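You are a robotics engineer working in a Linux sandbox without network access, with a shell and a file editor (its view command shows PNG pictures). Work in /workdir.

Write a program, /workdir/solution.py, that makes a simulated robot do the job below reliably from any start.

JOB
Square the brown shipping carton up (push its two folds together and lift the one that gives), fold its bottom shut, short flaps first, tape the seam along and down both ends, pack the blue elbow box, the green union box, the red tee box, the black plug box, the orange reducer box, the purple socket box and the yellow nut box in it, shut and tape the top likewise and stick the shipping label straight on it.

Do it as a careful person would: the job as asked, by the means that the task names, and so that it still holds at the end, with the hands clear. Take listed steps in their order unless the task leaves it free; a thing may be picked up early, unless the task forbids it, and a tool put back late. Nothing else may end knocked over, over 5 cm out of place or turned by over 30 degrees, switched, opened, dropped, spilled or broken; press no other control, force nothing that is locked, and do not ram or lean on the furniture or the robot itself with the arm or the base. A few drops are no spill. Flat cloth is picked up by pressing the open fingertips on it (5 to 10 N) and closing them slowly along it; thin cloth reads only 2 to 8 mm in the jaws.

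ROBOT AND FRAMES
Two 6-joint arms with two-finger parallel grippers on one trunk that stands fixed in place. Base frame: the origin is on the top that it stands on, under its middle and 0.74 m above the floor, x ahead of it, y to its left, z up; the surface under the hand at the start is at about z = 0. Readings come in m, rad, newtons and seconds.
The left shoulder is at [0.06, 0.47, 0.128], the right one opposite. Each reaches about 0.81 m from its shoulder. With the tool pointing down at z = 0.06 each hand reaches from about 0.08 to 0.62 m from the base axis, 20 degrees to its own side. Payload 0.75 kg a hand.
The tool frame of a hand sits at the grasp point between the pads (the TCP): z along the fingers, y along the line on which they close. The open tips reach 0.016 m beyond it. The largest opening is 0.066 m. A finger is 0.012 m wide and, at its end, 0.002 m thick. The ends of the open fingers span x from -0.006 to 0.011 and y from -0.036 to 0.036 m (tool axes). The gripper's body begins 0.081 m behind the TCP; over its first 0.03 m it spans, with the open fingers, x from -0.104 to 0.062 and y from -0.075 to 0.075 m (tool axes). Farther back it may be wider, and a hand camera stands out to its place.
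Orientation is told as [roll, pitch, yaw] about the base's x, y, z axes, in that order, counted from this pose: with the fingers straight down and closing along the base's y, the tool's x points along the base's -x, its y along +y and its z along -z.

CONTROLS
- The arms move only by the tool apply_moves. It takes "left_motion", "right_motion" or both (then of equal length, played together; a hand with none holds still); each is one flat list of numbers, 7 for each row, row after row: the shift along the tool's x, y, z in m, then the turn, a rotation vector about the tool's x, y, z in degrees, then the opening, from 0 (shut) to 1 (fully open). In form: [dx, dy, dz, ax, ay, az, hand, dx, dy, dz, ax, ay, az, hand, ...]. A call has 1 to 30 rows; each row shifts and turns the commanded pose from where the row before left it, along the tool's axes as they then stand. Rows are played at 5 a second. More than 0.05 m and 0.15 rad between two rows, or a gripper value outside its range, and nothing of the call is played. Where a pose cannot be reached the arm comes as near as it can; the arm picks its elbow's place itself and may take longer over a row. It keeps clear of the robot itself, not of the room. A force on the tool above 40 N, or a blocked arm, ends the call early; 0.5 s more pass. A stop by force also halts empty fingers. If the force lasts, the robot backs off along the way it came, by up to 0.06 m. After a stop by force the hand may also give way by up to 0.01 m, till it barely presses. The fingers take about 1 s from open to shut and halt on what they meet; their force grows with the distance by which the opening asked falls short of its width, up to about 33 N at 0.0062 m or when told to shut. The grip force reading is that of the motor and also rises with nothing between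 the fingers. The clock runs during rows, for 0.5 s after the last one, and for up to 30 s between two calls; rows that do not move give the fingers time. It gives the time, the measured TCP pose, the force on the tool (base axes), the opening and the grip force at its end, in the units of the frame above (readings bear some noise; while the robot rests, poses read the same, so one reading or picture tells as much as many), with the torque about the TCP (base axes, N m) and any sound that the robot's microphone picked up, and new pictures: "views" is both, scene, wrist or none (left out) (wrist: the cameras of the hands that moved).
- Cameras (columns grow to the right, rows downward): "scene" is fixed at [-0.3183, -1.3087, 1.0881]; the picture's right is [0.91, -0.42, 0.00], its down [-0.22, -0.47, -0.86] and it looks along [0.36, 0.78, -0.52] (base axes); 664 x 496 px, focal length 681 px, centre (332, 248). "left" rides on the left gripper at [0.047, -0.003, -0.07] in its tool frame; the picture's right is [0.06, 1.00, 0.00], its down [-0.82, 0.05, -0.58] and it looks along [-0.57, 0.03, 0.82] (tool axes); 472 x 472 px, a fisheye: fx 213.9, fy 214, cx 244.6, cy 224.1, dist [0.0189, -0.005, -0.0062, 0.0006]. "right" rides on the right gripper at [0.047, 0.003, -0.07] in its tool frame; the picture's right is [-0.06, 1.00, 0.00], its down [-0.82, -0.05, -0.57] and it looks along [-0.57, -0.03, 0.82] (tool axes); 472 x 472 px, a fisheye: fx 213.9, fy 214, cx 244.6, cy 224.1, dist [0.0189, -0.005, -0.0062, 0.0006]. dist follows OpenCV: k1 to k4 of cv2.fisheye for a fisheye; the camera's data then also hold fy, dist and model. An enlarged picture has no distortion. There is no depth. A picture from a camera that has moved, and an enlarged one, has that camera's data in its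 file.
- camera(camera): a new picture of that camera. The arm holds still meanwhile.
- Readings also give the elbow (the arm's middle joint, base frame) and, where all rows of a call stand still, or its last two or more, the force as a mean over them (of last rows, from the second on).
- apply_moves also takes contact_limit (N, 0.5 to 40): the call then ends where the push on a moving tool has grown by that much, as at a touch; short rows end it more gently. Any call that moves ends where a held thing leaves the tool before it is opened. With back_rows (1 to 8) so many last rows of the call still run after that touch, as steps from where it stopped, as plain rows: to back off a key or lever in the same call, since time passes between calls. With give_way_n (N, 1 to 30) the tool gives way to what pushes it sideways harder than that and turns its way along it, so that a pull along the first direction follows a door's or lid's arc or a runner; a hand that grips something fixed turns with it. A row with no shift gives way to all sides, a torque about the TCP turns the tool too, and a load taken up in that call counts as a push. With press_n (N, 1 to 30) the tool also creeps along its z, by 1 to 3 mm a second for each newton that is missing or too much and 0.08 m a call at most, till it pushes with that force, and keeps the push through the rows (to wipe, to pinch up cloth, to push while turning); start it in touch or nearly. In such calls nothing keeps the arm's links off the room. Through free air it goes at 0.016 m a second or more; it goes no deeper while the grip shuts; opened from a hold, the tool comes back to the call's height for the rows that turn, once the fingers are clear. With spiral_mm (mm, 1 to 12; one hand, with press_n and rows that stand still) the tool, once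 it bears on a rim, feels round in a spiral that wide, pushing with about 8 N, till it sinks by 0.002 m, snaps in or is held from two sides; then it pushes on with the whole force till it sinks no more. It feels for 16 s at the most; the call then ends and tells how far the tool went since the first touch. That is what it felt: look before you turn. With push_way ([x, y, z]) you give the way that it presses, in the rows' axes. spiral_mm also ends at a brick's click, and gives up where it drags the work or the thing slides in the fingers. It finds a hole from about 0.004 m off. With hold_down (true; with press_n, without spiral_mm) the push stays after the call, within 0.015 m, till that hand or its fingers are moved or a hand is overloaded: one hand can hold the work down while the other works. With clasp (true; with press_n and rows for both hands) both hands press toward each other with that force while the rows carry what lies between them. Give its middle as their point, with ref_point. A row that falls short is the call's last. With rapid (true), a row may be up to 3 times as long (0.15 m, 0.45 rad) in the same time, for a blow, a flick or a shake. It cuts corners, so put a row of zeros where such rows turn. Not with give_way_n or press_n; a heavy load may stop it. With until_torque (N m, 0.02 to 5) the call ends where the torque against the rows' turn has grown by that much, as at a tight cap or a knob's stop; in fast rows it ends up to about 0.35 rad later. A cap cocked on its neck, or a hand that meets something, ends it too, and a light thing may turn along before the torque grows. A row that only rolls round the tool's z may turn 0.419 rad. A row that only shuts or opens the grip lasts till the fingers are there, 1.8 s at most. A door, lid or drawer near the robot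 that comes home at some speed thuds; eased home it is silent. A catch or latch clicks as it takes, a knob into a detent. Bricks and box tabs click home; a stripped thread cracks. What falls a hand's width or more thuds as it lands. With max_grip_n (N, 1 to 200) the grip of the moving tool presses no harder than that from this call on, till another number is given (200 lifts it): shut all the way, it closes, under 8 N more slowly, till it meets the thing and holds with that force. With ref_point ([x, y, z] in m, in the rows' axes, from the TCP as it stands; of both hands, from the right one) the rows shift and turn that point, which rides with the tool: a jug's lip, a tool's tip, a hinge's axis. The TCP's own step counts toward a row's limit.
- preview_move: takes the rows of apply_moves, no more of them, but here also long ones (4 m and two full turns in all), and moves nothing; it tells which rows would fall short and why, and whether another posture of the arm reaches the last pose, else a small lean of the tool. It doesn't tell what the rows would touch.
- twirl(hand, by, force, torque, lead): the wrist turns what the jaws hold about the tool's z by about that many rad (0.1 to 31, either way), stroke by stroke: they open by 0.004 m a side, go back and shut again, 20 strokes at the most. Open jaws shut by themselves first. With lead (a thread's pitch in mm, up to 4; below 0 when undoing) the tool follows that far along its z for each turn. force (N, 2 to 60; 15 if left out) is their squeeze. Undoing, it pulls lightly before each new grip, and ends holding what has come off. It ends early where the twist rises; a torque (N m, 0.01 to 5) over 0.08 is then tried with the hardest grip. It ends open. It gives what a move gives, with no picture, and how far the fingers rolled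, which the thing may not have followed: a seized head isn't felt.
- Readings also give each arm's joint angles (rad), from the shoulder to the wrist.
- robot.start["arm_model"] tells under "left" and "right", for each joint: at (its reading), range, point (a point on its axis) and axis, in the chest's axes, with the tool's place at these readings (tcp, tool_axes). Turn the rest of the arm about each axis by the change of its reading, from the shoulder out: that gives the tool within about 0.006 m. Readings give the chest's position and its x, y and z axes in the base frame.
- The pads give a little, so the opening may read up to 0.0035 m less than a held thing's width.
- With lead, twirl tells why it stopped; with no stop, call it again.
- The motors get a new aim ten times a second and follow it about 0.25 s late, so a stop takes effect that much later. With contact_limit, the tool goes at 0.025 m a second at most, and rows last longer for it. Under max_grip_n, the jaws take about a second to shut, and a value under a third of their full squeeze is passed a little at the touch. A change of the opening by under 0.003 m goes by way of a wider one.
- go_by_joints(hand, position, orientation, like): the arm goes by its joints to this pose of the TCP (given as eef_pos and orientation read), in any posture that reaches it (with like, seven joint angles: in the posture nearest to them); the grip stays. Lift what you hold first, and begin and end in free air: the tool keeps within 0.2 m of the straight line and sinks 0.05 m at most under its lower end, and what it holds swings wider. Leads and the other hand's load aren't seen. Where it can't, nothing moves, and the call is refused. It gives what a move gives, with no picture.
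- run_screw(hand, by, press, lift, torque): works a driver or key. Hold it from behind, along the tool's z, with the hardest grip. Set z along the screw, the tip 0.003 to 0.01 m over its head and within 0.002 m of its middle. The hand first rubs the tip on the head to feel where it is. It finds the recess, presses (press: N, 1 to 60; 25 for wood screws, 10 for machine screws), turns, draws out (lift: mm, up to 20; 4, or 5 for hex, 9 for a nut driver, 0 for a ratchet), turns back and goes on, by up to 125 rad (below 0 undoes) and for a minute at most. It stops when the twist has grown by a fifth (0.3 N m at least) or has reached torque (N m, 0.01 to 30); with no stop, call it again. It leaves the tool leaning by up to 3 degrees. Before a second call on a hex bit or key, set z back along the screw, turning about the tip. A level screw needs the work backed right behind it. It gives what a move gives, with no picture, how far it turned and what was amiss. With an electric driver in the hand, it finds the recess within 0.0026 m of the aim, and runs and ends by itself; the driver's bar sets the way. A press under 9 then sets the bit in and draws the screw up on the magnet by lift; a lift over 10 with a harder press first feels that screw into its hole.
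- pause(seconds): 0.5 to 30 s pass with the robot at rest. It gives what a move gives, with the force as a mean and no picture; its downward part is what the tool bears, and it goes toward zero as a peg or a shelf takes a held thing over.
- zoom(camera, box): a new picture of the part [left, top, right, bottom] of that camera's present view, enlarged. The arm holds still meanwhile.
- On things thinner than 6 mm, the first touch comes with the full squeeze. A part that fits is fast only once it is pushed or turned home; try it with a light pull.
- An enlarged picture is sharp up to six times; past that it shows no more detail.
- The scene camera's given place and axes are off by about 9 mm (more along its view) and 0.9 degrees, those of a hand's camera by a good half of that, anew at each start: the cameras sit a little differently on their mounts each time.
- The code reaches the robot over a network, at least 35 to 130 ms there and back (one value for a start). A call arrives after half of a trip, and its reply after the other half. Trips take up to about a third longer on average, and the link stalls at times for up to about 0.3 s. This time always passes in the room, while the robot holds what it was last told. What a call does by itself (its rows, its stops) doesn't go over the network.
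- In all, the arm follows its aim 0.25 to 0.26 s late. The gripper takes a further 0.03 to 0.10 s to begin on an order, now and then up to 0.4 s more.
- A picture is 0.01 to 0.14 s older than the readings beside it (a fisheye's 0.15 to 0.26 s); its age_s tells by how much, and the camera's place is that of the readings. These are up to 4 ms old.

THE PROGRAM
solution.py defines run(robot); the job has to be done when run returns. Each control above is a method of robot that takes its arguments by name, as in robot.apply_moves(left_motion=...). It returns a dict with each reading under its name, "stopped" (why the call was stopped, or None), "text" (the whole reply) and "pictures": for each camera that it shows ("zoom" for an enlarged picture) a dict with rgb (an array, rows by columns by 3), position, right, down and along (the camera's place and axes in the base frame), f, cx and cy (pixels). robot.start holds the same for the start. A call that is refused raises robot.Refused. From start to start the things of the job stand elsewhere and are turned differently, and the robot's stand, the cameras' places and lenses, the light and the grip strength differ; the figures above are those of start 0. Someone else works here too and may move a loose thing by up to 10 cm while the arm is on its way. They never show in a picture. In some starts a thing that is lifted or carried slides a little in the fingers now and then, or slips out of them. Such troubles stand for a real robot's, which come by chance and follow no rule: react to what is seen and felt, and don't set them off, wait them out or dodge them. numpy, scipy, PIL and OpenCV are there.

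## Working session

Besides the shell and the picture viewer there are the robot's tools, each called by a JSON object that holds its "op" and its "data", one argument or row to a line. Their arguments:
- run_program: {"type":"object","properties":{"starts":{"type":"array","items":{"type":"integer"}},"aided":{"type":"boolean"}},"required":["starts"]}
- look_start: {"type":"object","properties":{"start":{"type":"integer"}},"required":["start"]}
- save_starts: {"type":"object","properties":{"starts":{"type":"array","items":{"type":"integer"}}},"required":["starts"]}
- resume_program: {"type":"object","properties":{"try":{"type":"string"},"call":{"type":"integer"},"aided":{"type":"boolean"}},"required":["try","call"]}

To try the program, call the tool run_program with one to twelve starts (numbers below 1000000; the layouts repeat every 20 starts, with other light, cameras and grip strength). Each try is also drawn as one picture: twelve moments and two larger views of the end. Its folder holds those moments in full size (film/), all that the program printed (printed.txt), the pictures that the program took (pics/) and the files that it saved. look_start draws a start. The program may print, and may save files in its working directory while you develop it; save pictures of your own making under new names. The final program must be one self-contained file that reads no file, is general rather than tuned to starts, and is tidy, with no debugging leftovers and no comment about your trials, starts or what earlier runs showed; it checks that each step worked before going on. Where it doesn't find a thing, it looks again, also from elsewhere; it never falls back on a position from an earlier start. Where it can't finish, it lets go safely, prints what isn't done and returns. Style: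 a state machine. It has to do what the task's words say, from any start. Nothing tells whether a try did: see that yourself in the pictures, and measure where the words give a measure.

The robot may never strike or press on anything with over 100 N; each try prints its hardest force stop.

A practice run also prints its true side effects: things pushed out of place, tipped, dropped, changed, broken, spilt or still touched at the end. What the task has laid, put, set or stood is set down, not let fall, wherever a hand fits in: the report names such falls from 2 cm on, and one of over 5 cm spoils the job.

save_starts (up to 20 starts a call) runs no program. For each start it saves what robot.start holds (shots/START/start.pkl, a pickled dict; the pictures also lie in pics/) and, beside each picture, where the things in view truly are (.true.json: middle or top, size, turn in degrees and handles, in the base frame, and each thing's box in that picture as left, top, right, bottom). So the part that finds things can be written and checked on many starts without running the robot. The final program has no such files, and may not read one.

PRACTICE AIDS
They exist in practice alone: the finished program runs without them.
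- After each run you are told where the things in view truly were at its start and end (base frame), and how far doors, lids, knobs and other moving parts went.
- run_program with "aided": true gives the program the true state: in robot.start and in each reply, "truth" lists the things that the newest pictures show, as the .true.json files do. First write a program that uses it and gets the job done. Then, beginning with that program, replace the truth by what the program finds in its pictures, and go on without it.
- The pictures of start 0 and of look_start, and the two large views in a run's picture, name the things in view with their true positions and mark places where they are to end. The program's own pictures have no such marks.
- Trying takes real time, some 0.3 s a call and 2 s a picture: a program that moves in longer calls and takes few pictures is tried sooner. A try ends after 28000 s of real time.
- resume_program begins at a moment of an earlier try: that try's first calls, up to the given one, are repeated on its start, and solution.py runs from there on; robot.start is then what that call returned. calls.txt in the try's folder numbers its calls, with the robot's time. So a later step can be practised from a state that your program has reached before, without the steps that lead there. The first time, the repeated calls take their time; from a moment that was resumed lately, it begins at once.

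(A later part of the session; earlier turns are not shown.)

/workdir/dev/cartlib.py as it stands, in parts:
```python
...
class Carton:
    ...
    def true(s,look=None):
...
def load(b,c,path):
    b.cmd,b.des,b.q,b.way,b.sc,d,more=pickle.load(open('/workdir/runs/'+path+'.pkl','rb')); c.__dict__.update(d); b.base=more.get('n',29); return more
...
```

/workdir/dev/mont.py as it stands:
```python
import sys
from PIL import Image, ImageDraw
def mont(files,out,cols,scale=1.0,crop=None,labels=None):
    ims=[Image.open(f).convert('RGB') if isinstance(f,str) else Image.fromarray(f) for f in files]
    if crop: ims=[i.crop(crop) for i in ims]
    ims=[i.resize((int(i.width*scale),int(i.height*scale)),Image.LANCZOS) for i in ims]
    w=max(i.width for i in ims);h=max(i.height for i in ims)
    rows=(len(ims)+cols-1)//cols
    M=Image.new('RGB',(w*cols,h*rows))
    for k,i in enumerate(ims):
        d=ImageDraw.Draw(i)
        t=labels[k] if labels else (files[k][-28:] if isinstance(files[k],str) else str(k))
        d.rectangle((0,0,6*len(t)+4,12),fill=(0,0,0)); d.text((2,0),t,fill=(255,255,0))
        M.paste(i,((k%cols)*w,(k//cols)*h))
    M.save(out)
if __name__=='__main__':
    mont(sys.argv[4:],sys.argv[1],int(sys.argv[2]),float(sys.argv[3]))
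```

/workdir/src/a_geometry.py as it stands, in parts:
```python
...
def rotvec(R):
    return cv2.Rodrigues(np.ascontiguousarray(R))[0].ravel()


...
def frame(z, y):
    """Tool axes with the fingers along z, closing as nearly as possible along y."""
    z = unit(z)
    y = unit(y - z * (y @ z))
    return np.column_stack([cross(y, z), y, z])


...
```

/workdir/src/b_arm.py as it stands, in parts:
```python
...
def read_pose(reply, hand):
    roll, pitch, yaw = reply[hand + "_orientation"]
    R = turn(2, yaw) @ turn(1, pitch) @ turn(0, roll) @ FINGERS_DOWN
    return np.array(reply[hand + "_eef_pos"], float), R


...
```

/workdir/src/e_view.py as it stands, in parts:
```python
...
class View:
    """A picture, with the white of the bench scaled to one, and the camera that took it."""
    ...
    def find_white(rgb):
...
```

View /workdir/start0/pics/000_scene.png

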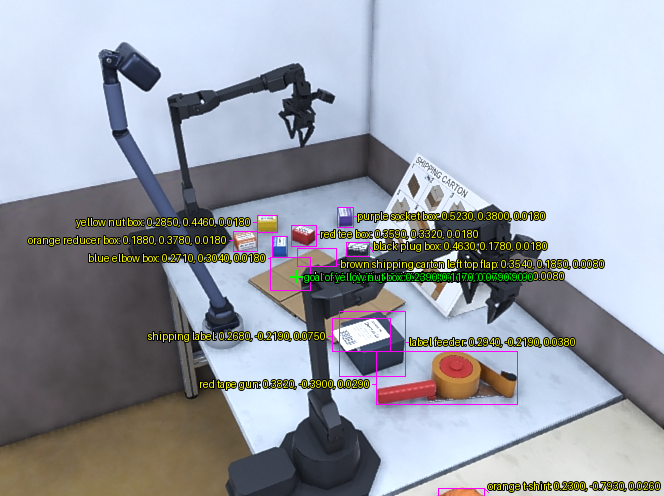

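```bash
cd /workdir; cat dev/top.py | head -50; python3 - <<'E'
import json,glob
T={}
for f in glob.glob('/workdir/shots/4/pics/*.true.json'):
    for t in json.load(open(f))['things']: T[t['name']]=t
for n,t in T.items(): print(json.dumps(t)[:260])
E
```

```text
import json,glob,numpy as np,cv2
S=420
tiles=[]
for s in range(20):
    T={}
    for f in glob.glob(f'shots/{s}/pics/*.true.json'):
        t=json.load(open(f)); t=t.get('things',t) if isinstance(t,dict) else t
        for x in t: T[x['name']]=x
    im=np.full((300,440,3),255,np.uint8)
    px=lambda p:(int(220-(p[1]-0.03)*S*0.9),int(280-p[0]*S*0.9))
    def rect(c,yaw,x0,x1,y0,y1,col,th=1):
        a=np.radians(yaw);R=np.array([[np.cos(a),-np.sin(a)],[np.sin(a),np.cos(a)]])
        P=[px(np.array(c[:2])+R@q) for q in ((x0,y0),(x1,y0),(x1,y1),(x0,y1))]
        cv2.polylines(im,[np.array(P)],True,col,th)
    for x in (0.2,0.4,0.6): cv2.line(im,px((x,.6)),px((x,-.6)),(225,225,225))
    for y in (-.4,-.2,0,.2,.4): cv2.line(im,px((0,y)),px((.7,y)),(225,225,225))
    cv2.circle(im,px((0,0)),15,(0,0,0)); cv2.circle(im,px((0.06,.47)),30,(0,0,0)); cv2.circle(im,px((0.06,-.47)),30,(0,0,0))
    for n,x in T.items():
        if n=='brown shipping carton': rect(x['centre'],x['yaw'],-.11,.26,-.127,.127,(0,100,160),2); rect(x['centre'],x['yaw'],-.11,.11,-.05,.05,(0,100,160))
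        elif 'carton' in n or 'size' not in x: pass
        else: w,h=x['size'][:2]; rect(x['centre'],x['yaw'],-w/2,w/2,-h/2,h/2,(200,0,0) if 'box' in n else (0,0,200) if 'gun' in n else (0,140,0) if 'label' in n else (150,0,150))
    cv2.putText(im,str(s),(5,20),0,0.7,(0,0,0),2); cv2.rectangle(im,(0,0),(439,299),(0,0,0))
    tiles.append(im)
    if s==0: print(list(T))
cv2.imwrite('tmp/m1.png',np.vstack([np.hstack(tiles[i:i+4]) for i in range(0,20,4)]))
{"name": "brown shipping carton", "centre": [0.308, 0.052, 0.002], "size": [0.22, 0.101, 0.004], "yaw": -83.0, "tilt": 0, "foot_top_z": [0.0, 0.004], "box": [54, 46, 107, 121]}
{"name": "blue elbow box", "centre": [0.357, 0.365, 0.018], "size": [0.06, 0.042, 0.036], "yaw": 173.0, "tilt": 0, "foot_top_z": [0.0, 0.036], "box": [160, 82, 201, 131]}
{"name": "brown shipping carton inside", "top": [0.263, 0.047, 0.079], "size": [0.208, 0.138], "yaw": -83.0}
{"name": "green union box", "centre": [0.259, 0.45, 0.018], "size": [0.06, 0.042, 0.036], "yaw": -59.0, "tilt": 0, "foot_top_z": [0.0, 0.036], "box": [214, 20, 274, 66]}
{"name": "red tee box", "centre": [0.125, 0.249, 0.018], "size": [0.06, 0.042, 0.036], "yaw": -162.0, "tilt": 0, "foot_top_z": [0.0, 0.036], "box": [114, -1, 132, 8]}
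{"name": "black plug box", "centre": [0.062, 0.328, 0.018], "size": [0.06, 0.042, 0.036], "yaw": -2.0, "tilt": 0, "foot_top_z": [0.0, 0.036]}
{"name": "orange reducer box", "centre": [0.221, 0.338, 0.018], "size": [0.06, 0.042, 0.036], "yaw": -26.0, "tilt": 0, "foot_top_z": [0.0, 0.036], "box": [134, -7, 199, 53]}
{"name": "purple socket box", "centre": [0.484, 0.371, 0.018], "size": [0.06, 0.042, 0.036], "yaw": -23.0, "tilt": 0, "foot_top_z": [0.0, 0.036], "box": [168, 158, 207, 207]}
{"name": "yellow nut box", "centre": [0.349, 0.243, 0.018], "size": [0.06, 0.042, 0.036], "yaw": 74.0, "tilt": 0, "foot_top_z": [0.0, 0.036], "box": [84, 81, 138, 132]}
{"name": "shipping label", "centre": [0.102, -0.268, 0.075], "size": [0.076, 0.114, 0.0], "yaw": -58.0, "tilt": 0, "foot_top_z": [0.075, 0.076]}
{"name": "red tape gun", "centre": [0.375, -0.471, 0.029], "size": [0.307, 0.125, 0.058], "yaw": -7.0, "tilt": 0, "foot_top_z": [0.0, 0.058], "handles": [[0.28, -0.476, 0.029]]}
{"name": "label feeder", "centre": [0.124, -0.254, 0.038], "size": [0.12, 0.118, 0.075], "yaw": -58.0, "tilt": 0, "foot_top_z": [0.0, 0.075]}
{"name": "brown shipping carton right wall", "centre": [0.329, -0.132, 0.004], "moves": "turns", "axis": [-0.99, -0.12, 0.0], "pivot": [0.32, -0.057, 0.004], "now": 2.0, "shut_open": [90.0, 0.0]}
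{"name": "brown shipping carton right top flap", "centre": [0.413, -0.122, 0.004], "handles": [[0.443, -0.118, 0.004]], "moves": "turns", "axis": [0.12, -0.99, 0.03], "pivot": [0.375, -0.126, 0.004], "now": -0.0, "shut_open": [90.0, 0.0]}
{"name": "brown shipping carton right bottom flap", "centre": [0.245, -0.141, 0.004], "handles": [[0.212, -0.121, 0.004]], "moves": "turns", "axis": [-0.12, 0.99, -0.03], "pivot": [0.283, -0.137, 0.004], "now": -0.0, "shut_open": [90.0, 0.0]}
{"name": "brown shipping carton back wall", "centre": [0.325, -0.097, 0.011], "moves": "turns", "axis": [-0.99, -0.12, 0.0], "pivot": [0.338, -0.206, 0.009], "now": 178.0, "shut_open": [90.0, 0.0], "box": [9, 70, 58, 147]}
```

```bash
cd /workdir; python3 dev/top.py
```

```text
['brown shipping carton', 'blue elbow box', 'brown shipping carton inside', 'green union box', 'red tee box', 'black plug box', 'orange reducer box', 'purple socket box', 'yellow nut box', 'shipping label', 'red tape gun', 'label feeder', 'brown shipping carton left top flap', 'brown shipping carton front top flap', 'brown shipping carton left wall', 'orange t-shirt']
```

View /workdir/tmp/m1.png

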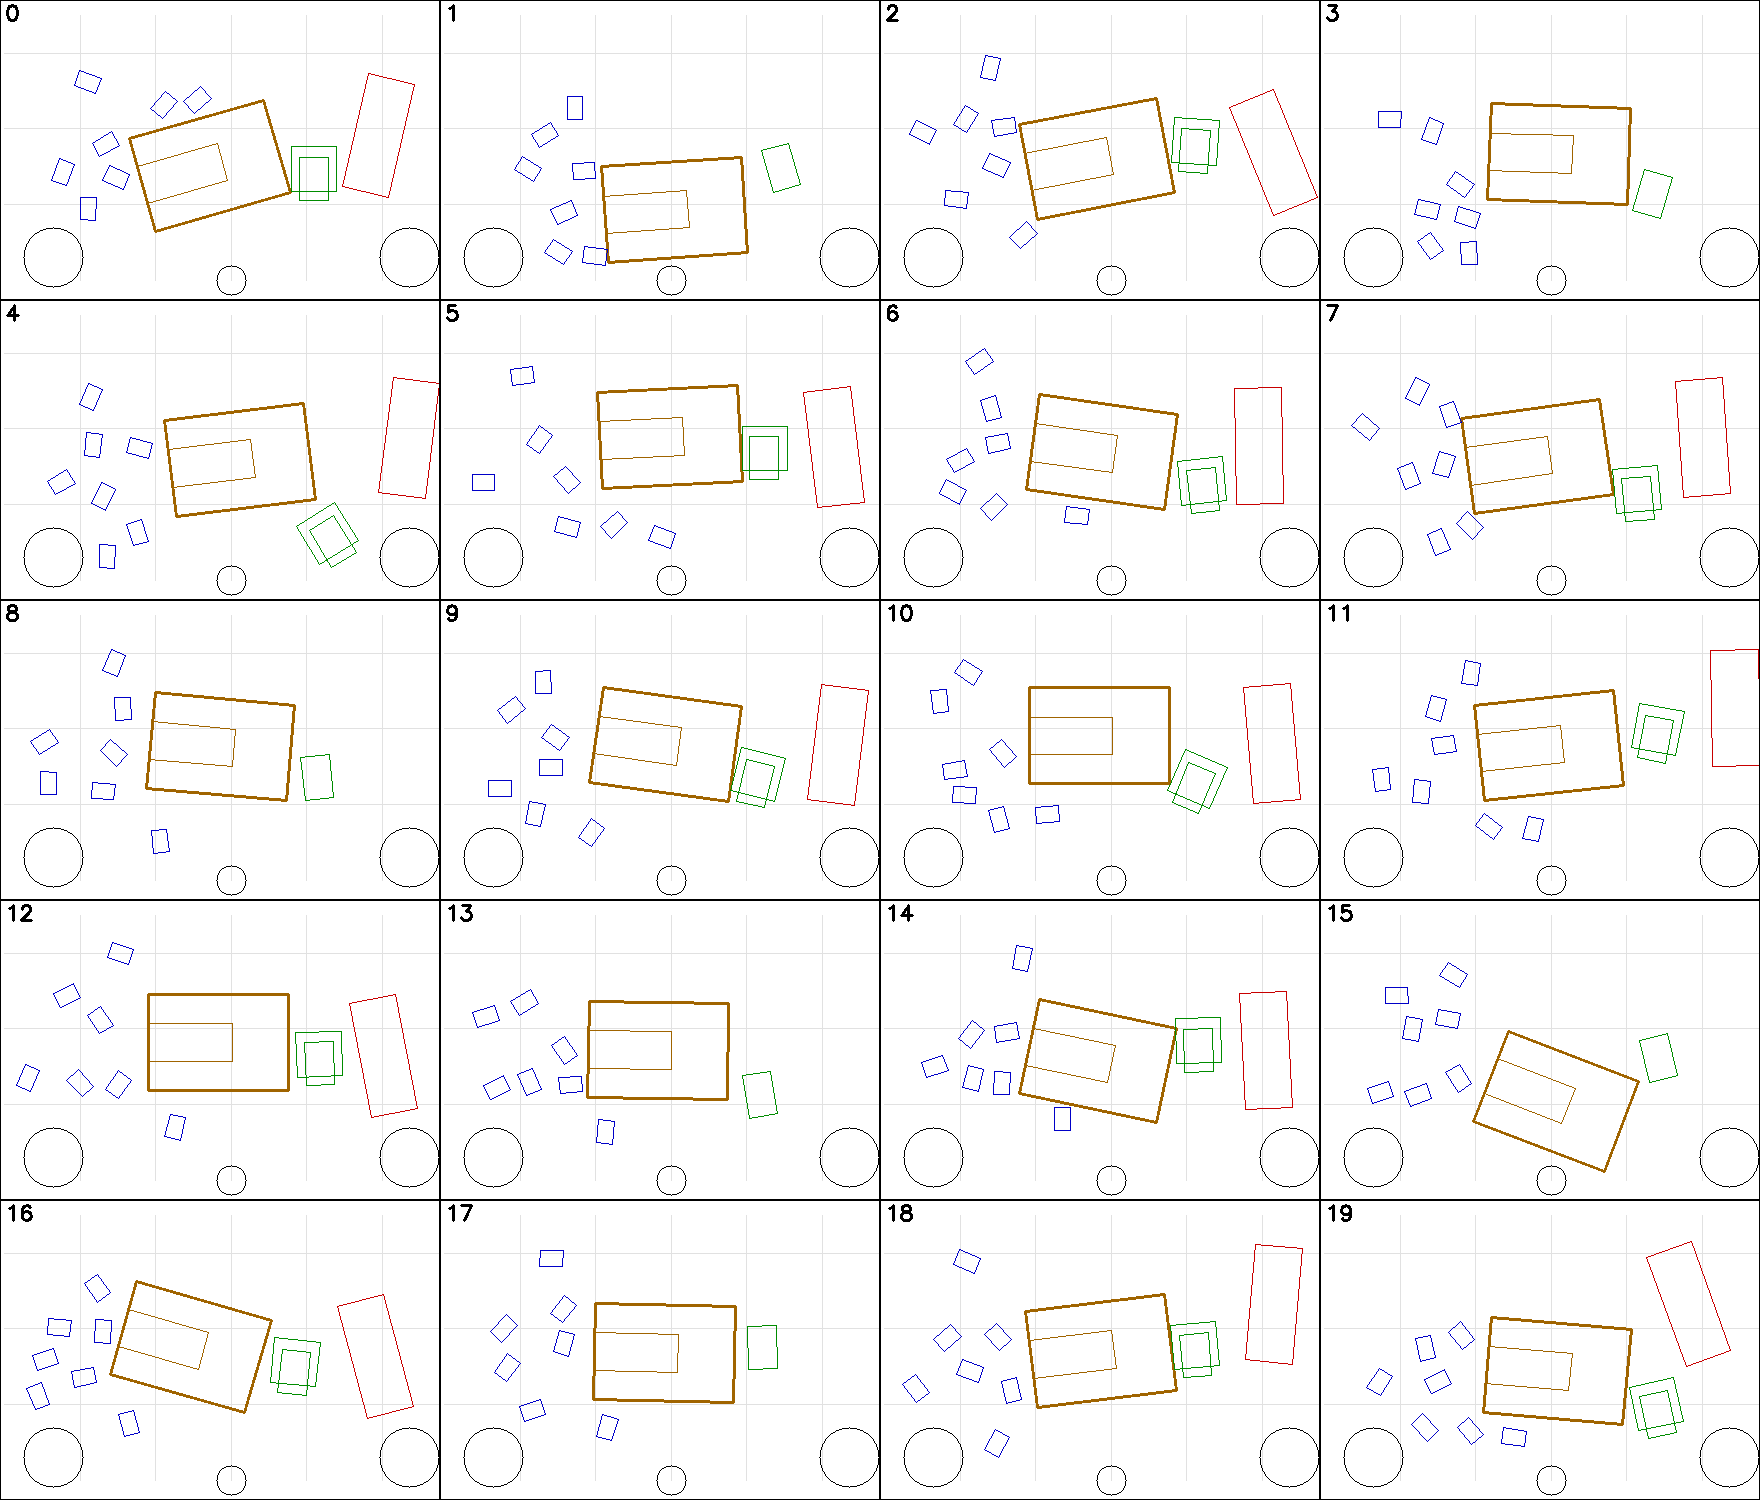

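```bash
cd /workdir; for r in 032 028 ; do head -12 runs/${r}_start4/log.txt | cut -c1-170; done; grep -h -i "heard\|snap" runs/046_start4/log.txt | cut -c1-260 | head -12; sed -n 1,30p runs/033_start4/log.txt | cut -c1-170; python3 - <<'E'
exec(open('/workdir/dev/lib.py').read())
for s in range(0,20,4):
    S=pickle.load(open(f'shots/{s}/start.pkl','rb'))
    for h in HANDS:
        p,R=read_pose(S,h); pic=S['pictures'][h]
        print(s,h,((pic['position']-p)@R*1000).round(1),(rotvec(CAMERA_AXES[h].T@R.T@frame(pic['along'],np.array(pic['down'])))/DEG).round(2),pic['f'],pic['cx'],pic['cy'])
log,pics,tr=pickle.load(open('runs/005_start12/cal.pkl','rb'))
print([(h[0],View.find_white(p['rgb'].astype('f4')).astype(int).tolist()) for h,r,p in pics])
E
```

```text
pop #11 mid [317  -8  17] u-83/-0 v [0.99 0.12 0.01] a10  | l[0 1 3] F[-2  9 17] r[  5 -12  -5] F[  1 -15  -8] 
up #12 mid [310  52  79] u-83/-1 v [0.99 0.12 0.  ] a81  | l[0 1 3] F[-3  8 16] r[ 6 -2  8] F[ -5 -10   3] 
over #14 mid [314  15 160] u-84/-49 v [ 1.   0.1 -0. ] a133  | l[2 0 1] F[-1  3  2] r[3 2 7] F[ 0 -3  7] 
free #17 mid [310  46  76] u-84/0 v [0.99 0.11 0.  ] a76  | l[ 1  0 -2] F[-8  8 -6] r[-2 -1 -1] F[ 8  6 -3] 
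margin 0.3828960548823952 1.0 [-1.7732  0.0668  2.4074  1.8712  1.1714 -0.9313]
hop #20 mid [310  46  76] u-84/0 v [0.99 0.11 0.  ] a76  | l[ 1  1 -1] F[ 1 -2  6] r[ 1 -1  2] F[ 2  2 -5] 
in #21 mid [310  46  77] u-84/0 v [0.99 0.11 0.  ] a76  | l[ 0  0 -1] F[-2 11  2] r[ 1 -1  3] F[ 3  3 -4] 
pinch 0.0032 #22 mid [309  45  76] u-84/0 v [0.99 0.11 0.01] a75 bB-2 | l[ 0 -3  3] F[1 5 4] r[ 1 -1  3] F[ 3  2 -3] 
hang #24 mid [302  -5 137] u-59/0 v [ 0.08  0.04 -1.  ] a80 bB-4 | l[ 2 -1 -1] F[ 5 -7  5] r[ 1 -1  4] F[ 4  2 -2] 
down #25 mid [301  -5 128] u-57/1 v [ 0.02 -0.   -1.  ] a77 bB-1 | l[4 2 5] F[ 3 -2 12] r[ 1 -1  4] F[ 4  2 -1] 
stands #27 mid [303  -4 127] u-55/-0 v [ 0.  0. -1.] a77  | l[ 0  1 -2] F[ 0 -2 -8] r[ 1 -1  5] F[4 3 0] 
SAVED up 26
pop #11 mid [316  -8  17] u-83/-0 v [0.99 0.12 0.  ] a10  | l[-1  1  3] F[-2  9 17] r[  5 -12  -4] F[  1 -14  -9] 
up #12 mid [309  51  79] u-83/-0 v [ 0.99  0.13 -0.  ] a81  | l[-1  1  3] F[-3  8 16] r[ 6 -2  8] F[ -6 -11   3] 
over #13 mid [313  17 158] u-84/-47 v [0.99 0.1  0.  ] a130  | l[ 2  3 -2] F[-7 12 -5] r[3 0 7] F[-4 -8  3] 
free #16 mid [309  39  74] u-84/-0 v [0.99 0.11 0.  ] a70  | l[1 2 0] F[ 1  1 10] r[-2  0  0] F[10 10  0] 
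over #18 mid [313  18 158] u-85/-47 v [ 1.    0.09 -0.  ] a130  | l[ 2  3 -2] F[-6 12 -5] r[1 2 7] F[-4 -8  5] 
held #19 mid [314  17 159] u-84/-48 v [ 1.   0.1 -0. ] a133  | l[ 2 -1  0] F[-2  5  1] r[2 4 7] F[-2 -3  7] 
free #22 mid [311  46  77] u-84/0 v [ 0.99  0.11 -0.  ] a76  | l[2 1 0] F[-2  3 12] r[ 0  0 -1] F[10  9 -1] 
over #24 mid [314  17 158] u-85/-47 v [ 0.99  0.11 -0.02] a132  | l[ 0  1 -1] F[-8 10 -5] r[1 1 2] F[-6 -7  0] 
free #27 mid [311  52  79] u-84/-0 v [ 0.99  0.11 -0.  ] a88  | l[2 1 0] F[-1  1 11] r[-1  0  0] F[10 10 -1] 
free #30 mid [311  52  79] u-84/-0 v [ 0.99  0.11 -0.  ] a88  | l[ 1  2 -1] F[-1 -1 -8] r[-1 -1  0] F[12  9 -2] 
margin 0.6359806416574343 1.0 [-1.7934 -0.0029  2.47    1.8457  1.1794 -0.9184]
pinch #35 mid [308  44  78] u-82/-0 v [0.99 0.14 0.  ] a83 bB-2 | l[ 1 -2  3] F[1 5 4] r[ 1 -1  3] F[ 5  4 -1] 
(-0.105, -0.012, 12) #3 [308. -29. 126.] u-50 [90.2, 90.3] ('s-102 w2 z190', array([ -1., -12.,  -0.])) r [ 2. -5. 17.] w21.5 l [ 2. -4. 19.] ['heard: rip'] []
(-0.127, -0.013, 28) #5 [310. -28. 126.] u-50 [90.2, 90.3] ('s-126 w-2 z177', array([ -2., -29.,  -0.])) r [ 0. -1.  7.] w21.5 l [ 1. -4. 19.] ['heard: rip'] []
(-0.11, -0.04, 56) #8 [309. -28. 126.] u-50 [90.2, 90.3] ('s-127 w-8 z123', array([ -4., -52.,   2.])) r [-9.  2. -3.] w21.9 l [ 1. -5. 19.] ['heard: rip'] []
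(-0.05, 0.1, 0) #14 [311. -33. 126.] u-49 [90.2, 90.2] ('s-67 w4 z283', array([-1.,  2., -1.])) r [ 2.  2. -6.] w21.9 l [ 0. -5. 19.] ['heard: snap'] []
 #2 mid [297 -21 127] u-52/-0 v [-0. -0. -1.] a90 lB34 rB39 | l[-1  0 -2] F[  7 -11   4] r[ 1 -2  0] F[-11  -5  -8] 
left 0.06735361547031987 1.0
right 0.39999999999999997 1.0
down #8 mid [300 -24 126] u-53/0 v [-0. -0. -1.] a89 lB95 rB86 | l[ 1 -1  5] F[ 1 -2 10] r[-1  2  3] F[ 2 -1  9] 
dw #9 mid [302 -23 126] u-51/0 v [-0. -0. -1.] a87 bB5 fB12 lB96 rB87 | l[11  6  4] F[ 3 16  1] r[-5 -2  2] F[-14 -14   1] 
R44 #10 mid [303 -23 126] u-51/-0 v [-0. -0. -1.] a87 bB6 fB28 lB96 rB87 | l[11  6  4] F[ 2 16  0] r[-6 -2  2] F[-17 -15   0] 
R58 #11 mid [302 -25 126] u-50/0 v [ 0.  0. -1.] a88 bB6 fB44 lB96 rB87 | l[9 4 4] F[ 1 16  1] r[-1 -1  3] F[-14 -17   1] 
R75 #12 mid [303 -25 126] u-50/0 v [-0. -0. -1.] a87 bB5 fB55 lB96 rB87 | l[10  5  4] F[ 2 16  2] r[-3 -2  9] F[-16 -21   6] 
R95 #13 mid [298 -28 126] u-49/-0 v [ 0.  0. -1.] a87 bB4 fB80 lB96 rB88 | l[5 2 4] F[-1 10  2] r[-2  2  8] F[ 2  1 11] 
off #15 mid [306 -26 127] u-47/0 v [ 0.  0. -1.] a88 fB35 lB88 rB82 | l[-1 -2 -1] F[ 0 -1 -9] r[ 0 -2 -1] F[ 0  0 -7] 
0.553733376786162
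0.39999999999999997
brace #20 mid [309 -24 127] u-47/0 v [ 0. -0. -1.] a88 fB35 lB88 rB82 | l[ 1  1 -2] F[ 16 -10   3] r[ 0 -1 -1] F[-8 -8 -2] 
30 #21 mid [309 -23 129] u-48/0 v [ 0.03  0.02 -1.  ] a89 bB13 fB29 lB86 rB82 | l[14 10  4] F[20 -5  7] r[-2  0 -1] F[-11 -11  -1] 
60 #22 mid [310 -29 126] u-50/-0 v [ 0.  0. -1.] a90 bB26 fB25 fT5 lB83 rB83 | l[26 14 14] F[20  7 21] r[-4  0 -2] F[-12 -12   0] 
90 #23 mid [310 -28 126] u-50/0 v [-0. -0. -1.] a91 bB84 fB29 fT5 lB89 rB89 | l[12  5  9] F[10  0 12] r[-4  0 -2] F[-10 -10   1] 
both #24 mid [308 -28 126] u-51/0 v [-0. -0. -1.] a91 bB89 fB82 lB89 rB89 | l[ 1 -1  6] F[ 2 -2  8] r[ 2 -1  7] F[ 1  0 11] 
press #27 mid [308 -28 126] u-51/-0 v [ 0.  0. -1.] a91 bB90 fB90 lB90 rB90 | l[ 0 -3 14] F[ 0  0 14] r[3 1 9] F[ 1  1 12] 
off #29 mid [307 -28 127] u-50/0 v [ 0. -0. -1.] a90 bB51 fB51 lB87 rB87 | l[ 2  2 -2] F[-14  12  -9] r[ 0  0 -1] F[ 1  0 -9] 
SAVED long 63
0 left [ 48.1  -3.3 -69.5] [-0.05 -0.06 -0.01] 213.9 244.6 224.1
0 right [ 45.    2.9 -69.6] [ 0.03 -0.01 -0.02] 213.9 244.6 224.1
4 left [ 47.9  -2.8 -69.4] [-0.04  0.02 -0.1 ] 213.9 244.6 224.1
4 right [ 45.5   2.1 -69.7] [-0.04 -0.06  0.  ] 213.9 244.6 224.1
8 left [ 47.7  -3.1 -69.8] [-0.06 -0.11 -0.04] 213.9 244.6 224.1
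8 right [ 45.9   3.3 -69.5] [-0.06 -0.02 -0.11] 213.9 244.6 224.1
12 left [ 47.6  -3.6 -69.4] [ 0.06  0.05 -0.03] 213.9 244.6 224.1
12 right [ 45.8   3.8 -69.7] [ 0.03  0.09 -0.  ] 213.9 244.6 224.1
16 left [ 46.4  -3.4 -69.2] [0.16 0.07 0.03] 213.9 244.6 224.1
16 right [ 48.1   3.7 -69.7] [ 0.06  0.02 -0.1 ] 213.9 244.6 224.1
[('r', [206, 219, 240]), ('r', [206, 220, 240]), ('r', [203, 215, 238]), ('r', [207, 220, 242]), ('r', [207, 219, 240]), ('r', [209, 223, 243]), ('r', [203, 216, 237]), ('r', [208, 221, 240]), ('r', [203, 216, 237]), ('r', [209, 222, 244]), ('r', [209, 221, 240]), ('r', [201, 213, 234]), ('r', [203, 213, 230]), ('r', [206, 220, 241]), ('l', [182, 200, 218]), ('l', [190, 208, 226]), ('l', [179, 197, 216]), ('l', [186, 203, 220]), ('l', [198, 214, 231]), ('l', [176, 193, 209]), ('l', [198, 216, 235]), ('l', [194, 212, 230]), ('l', [174, 191, 209]), ('l', [185, 202, 219]), ('l', [191, 211, 230]), ('l', [182, 197, 211]), ('l', [189, 206, 224]), ('l', [185, 203, 219])]
```

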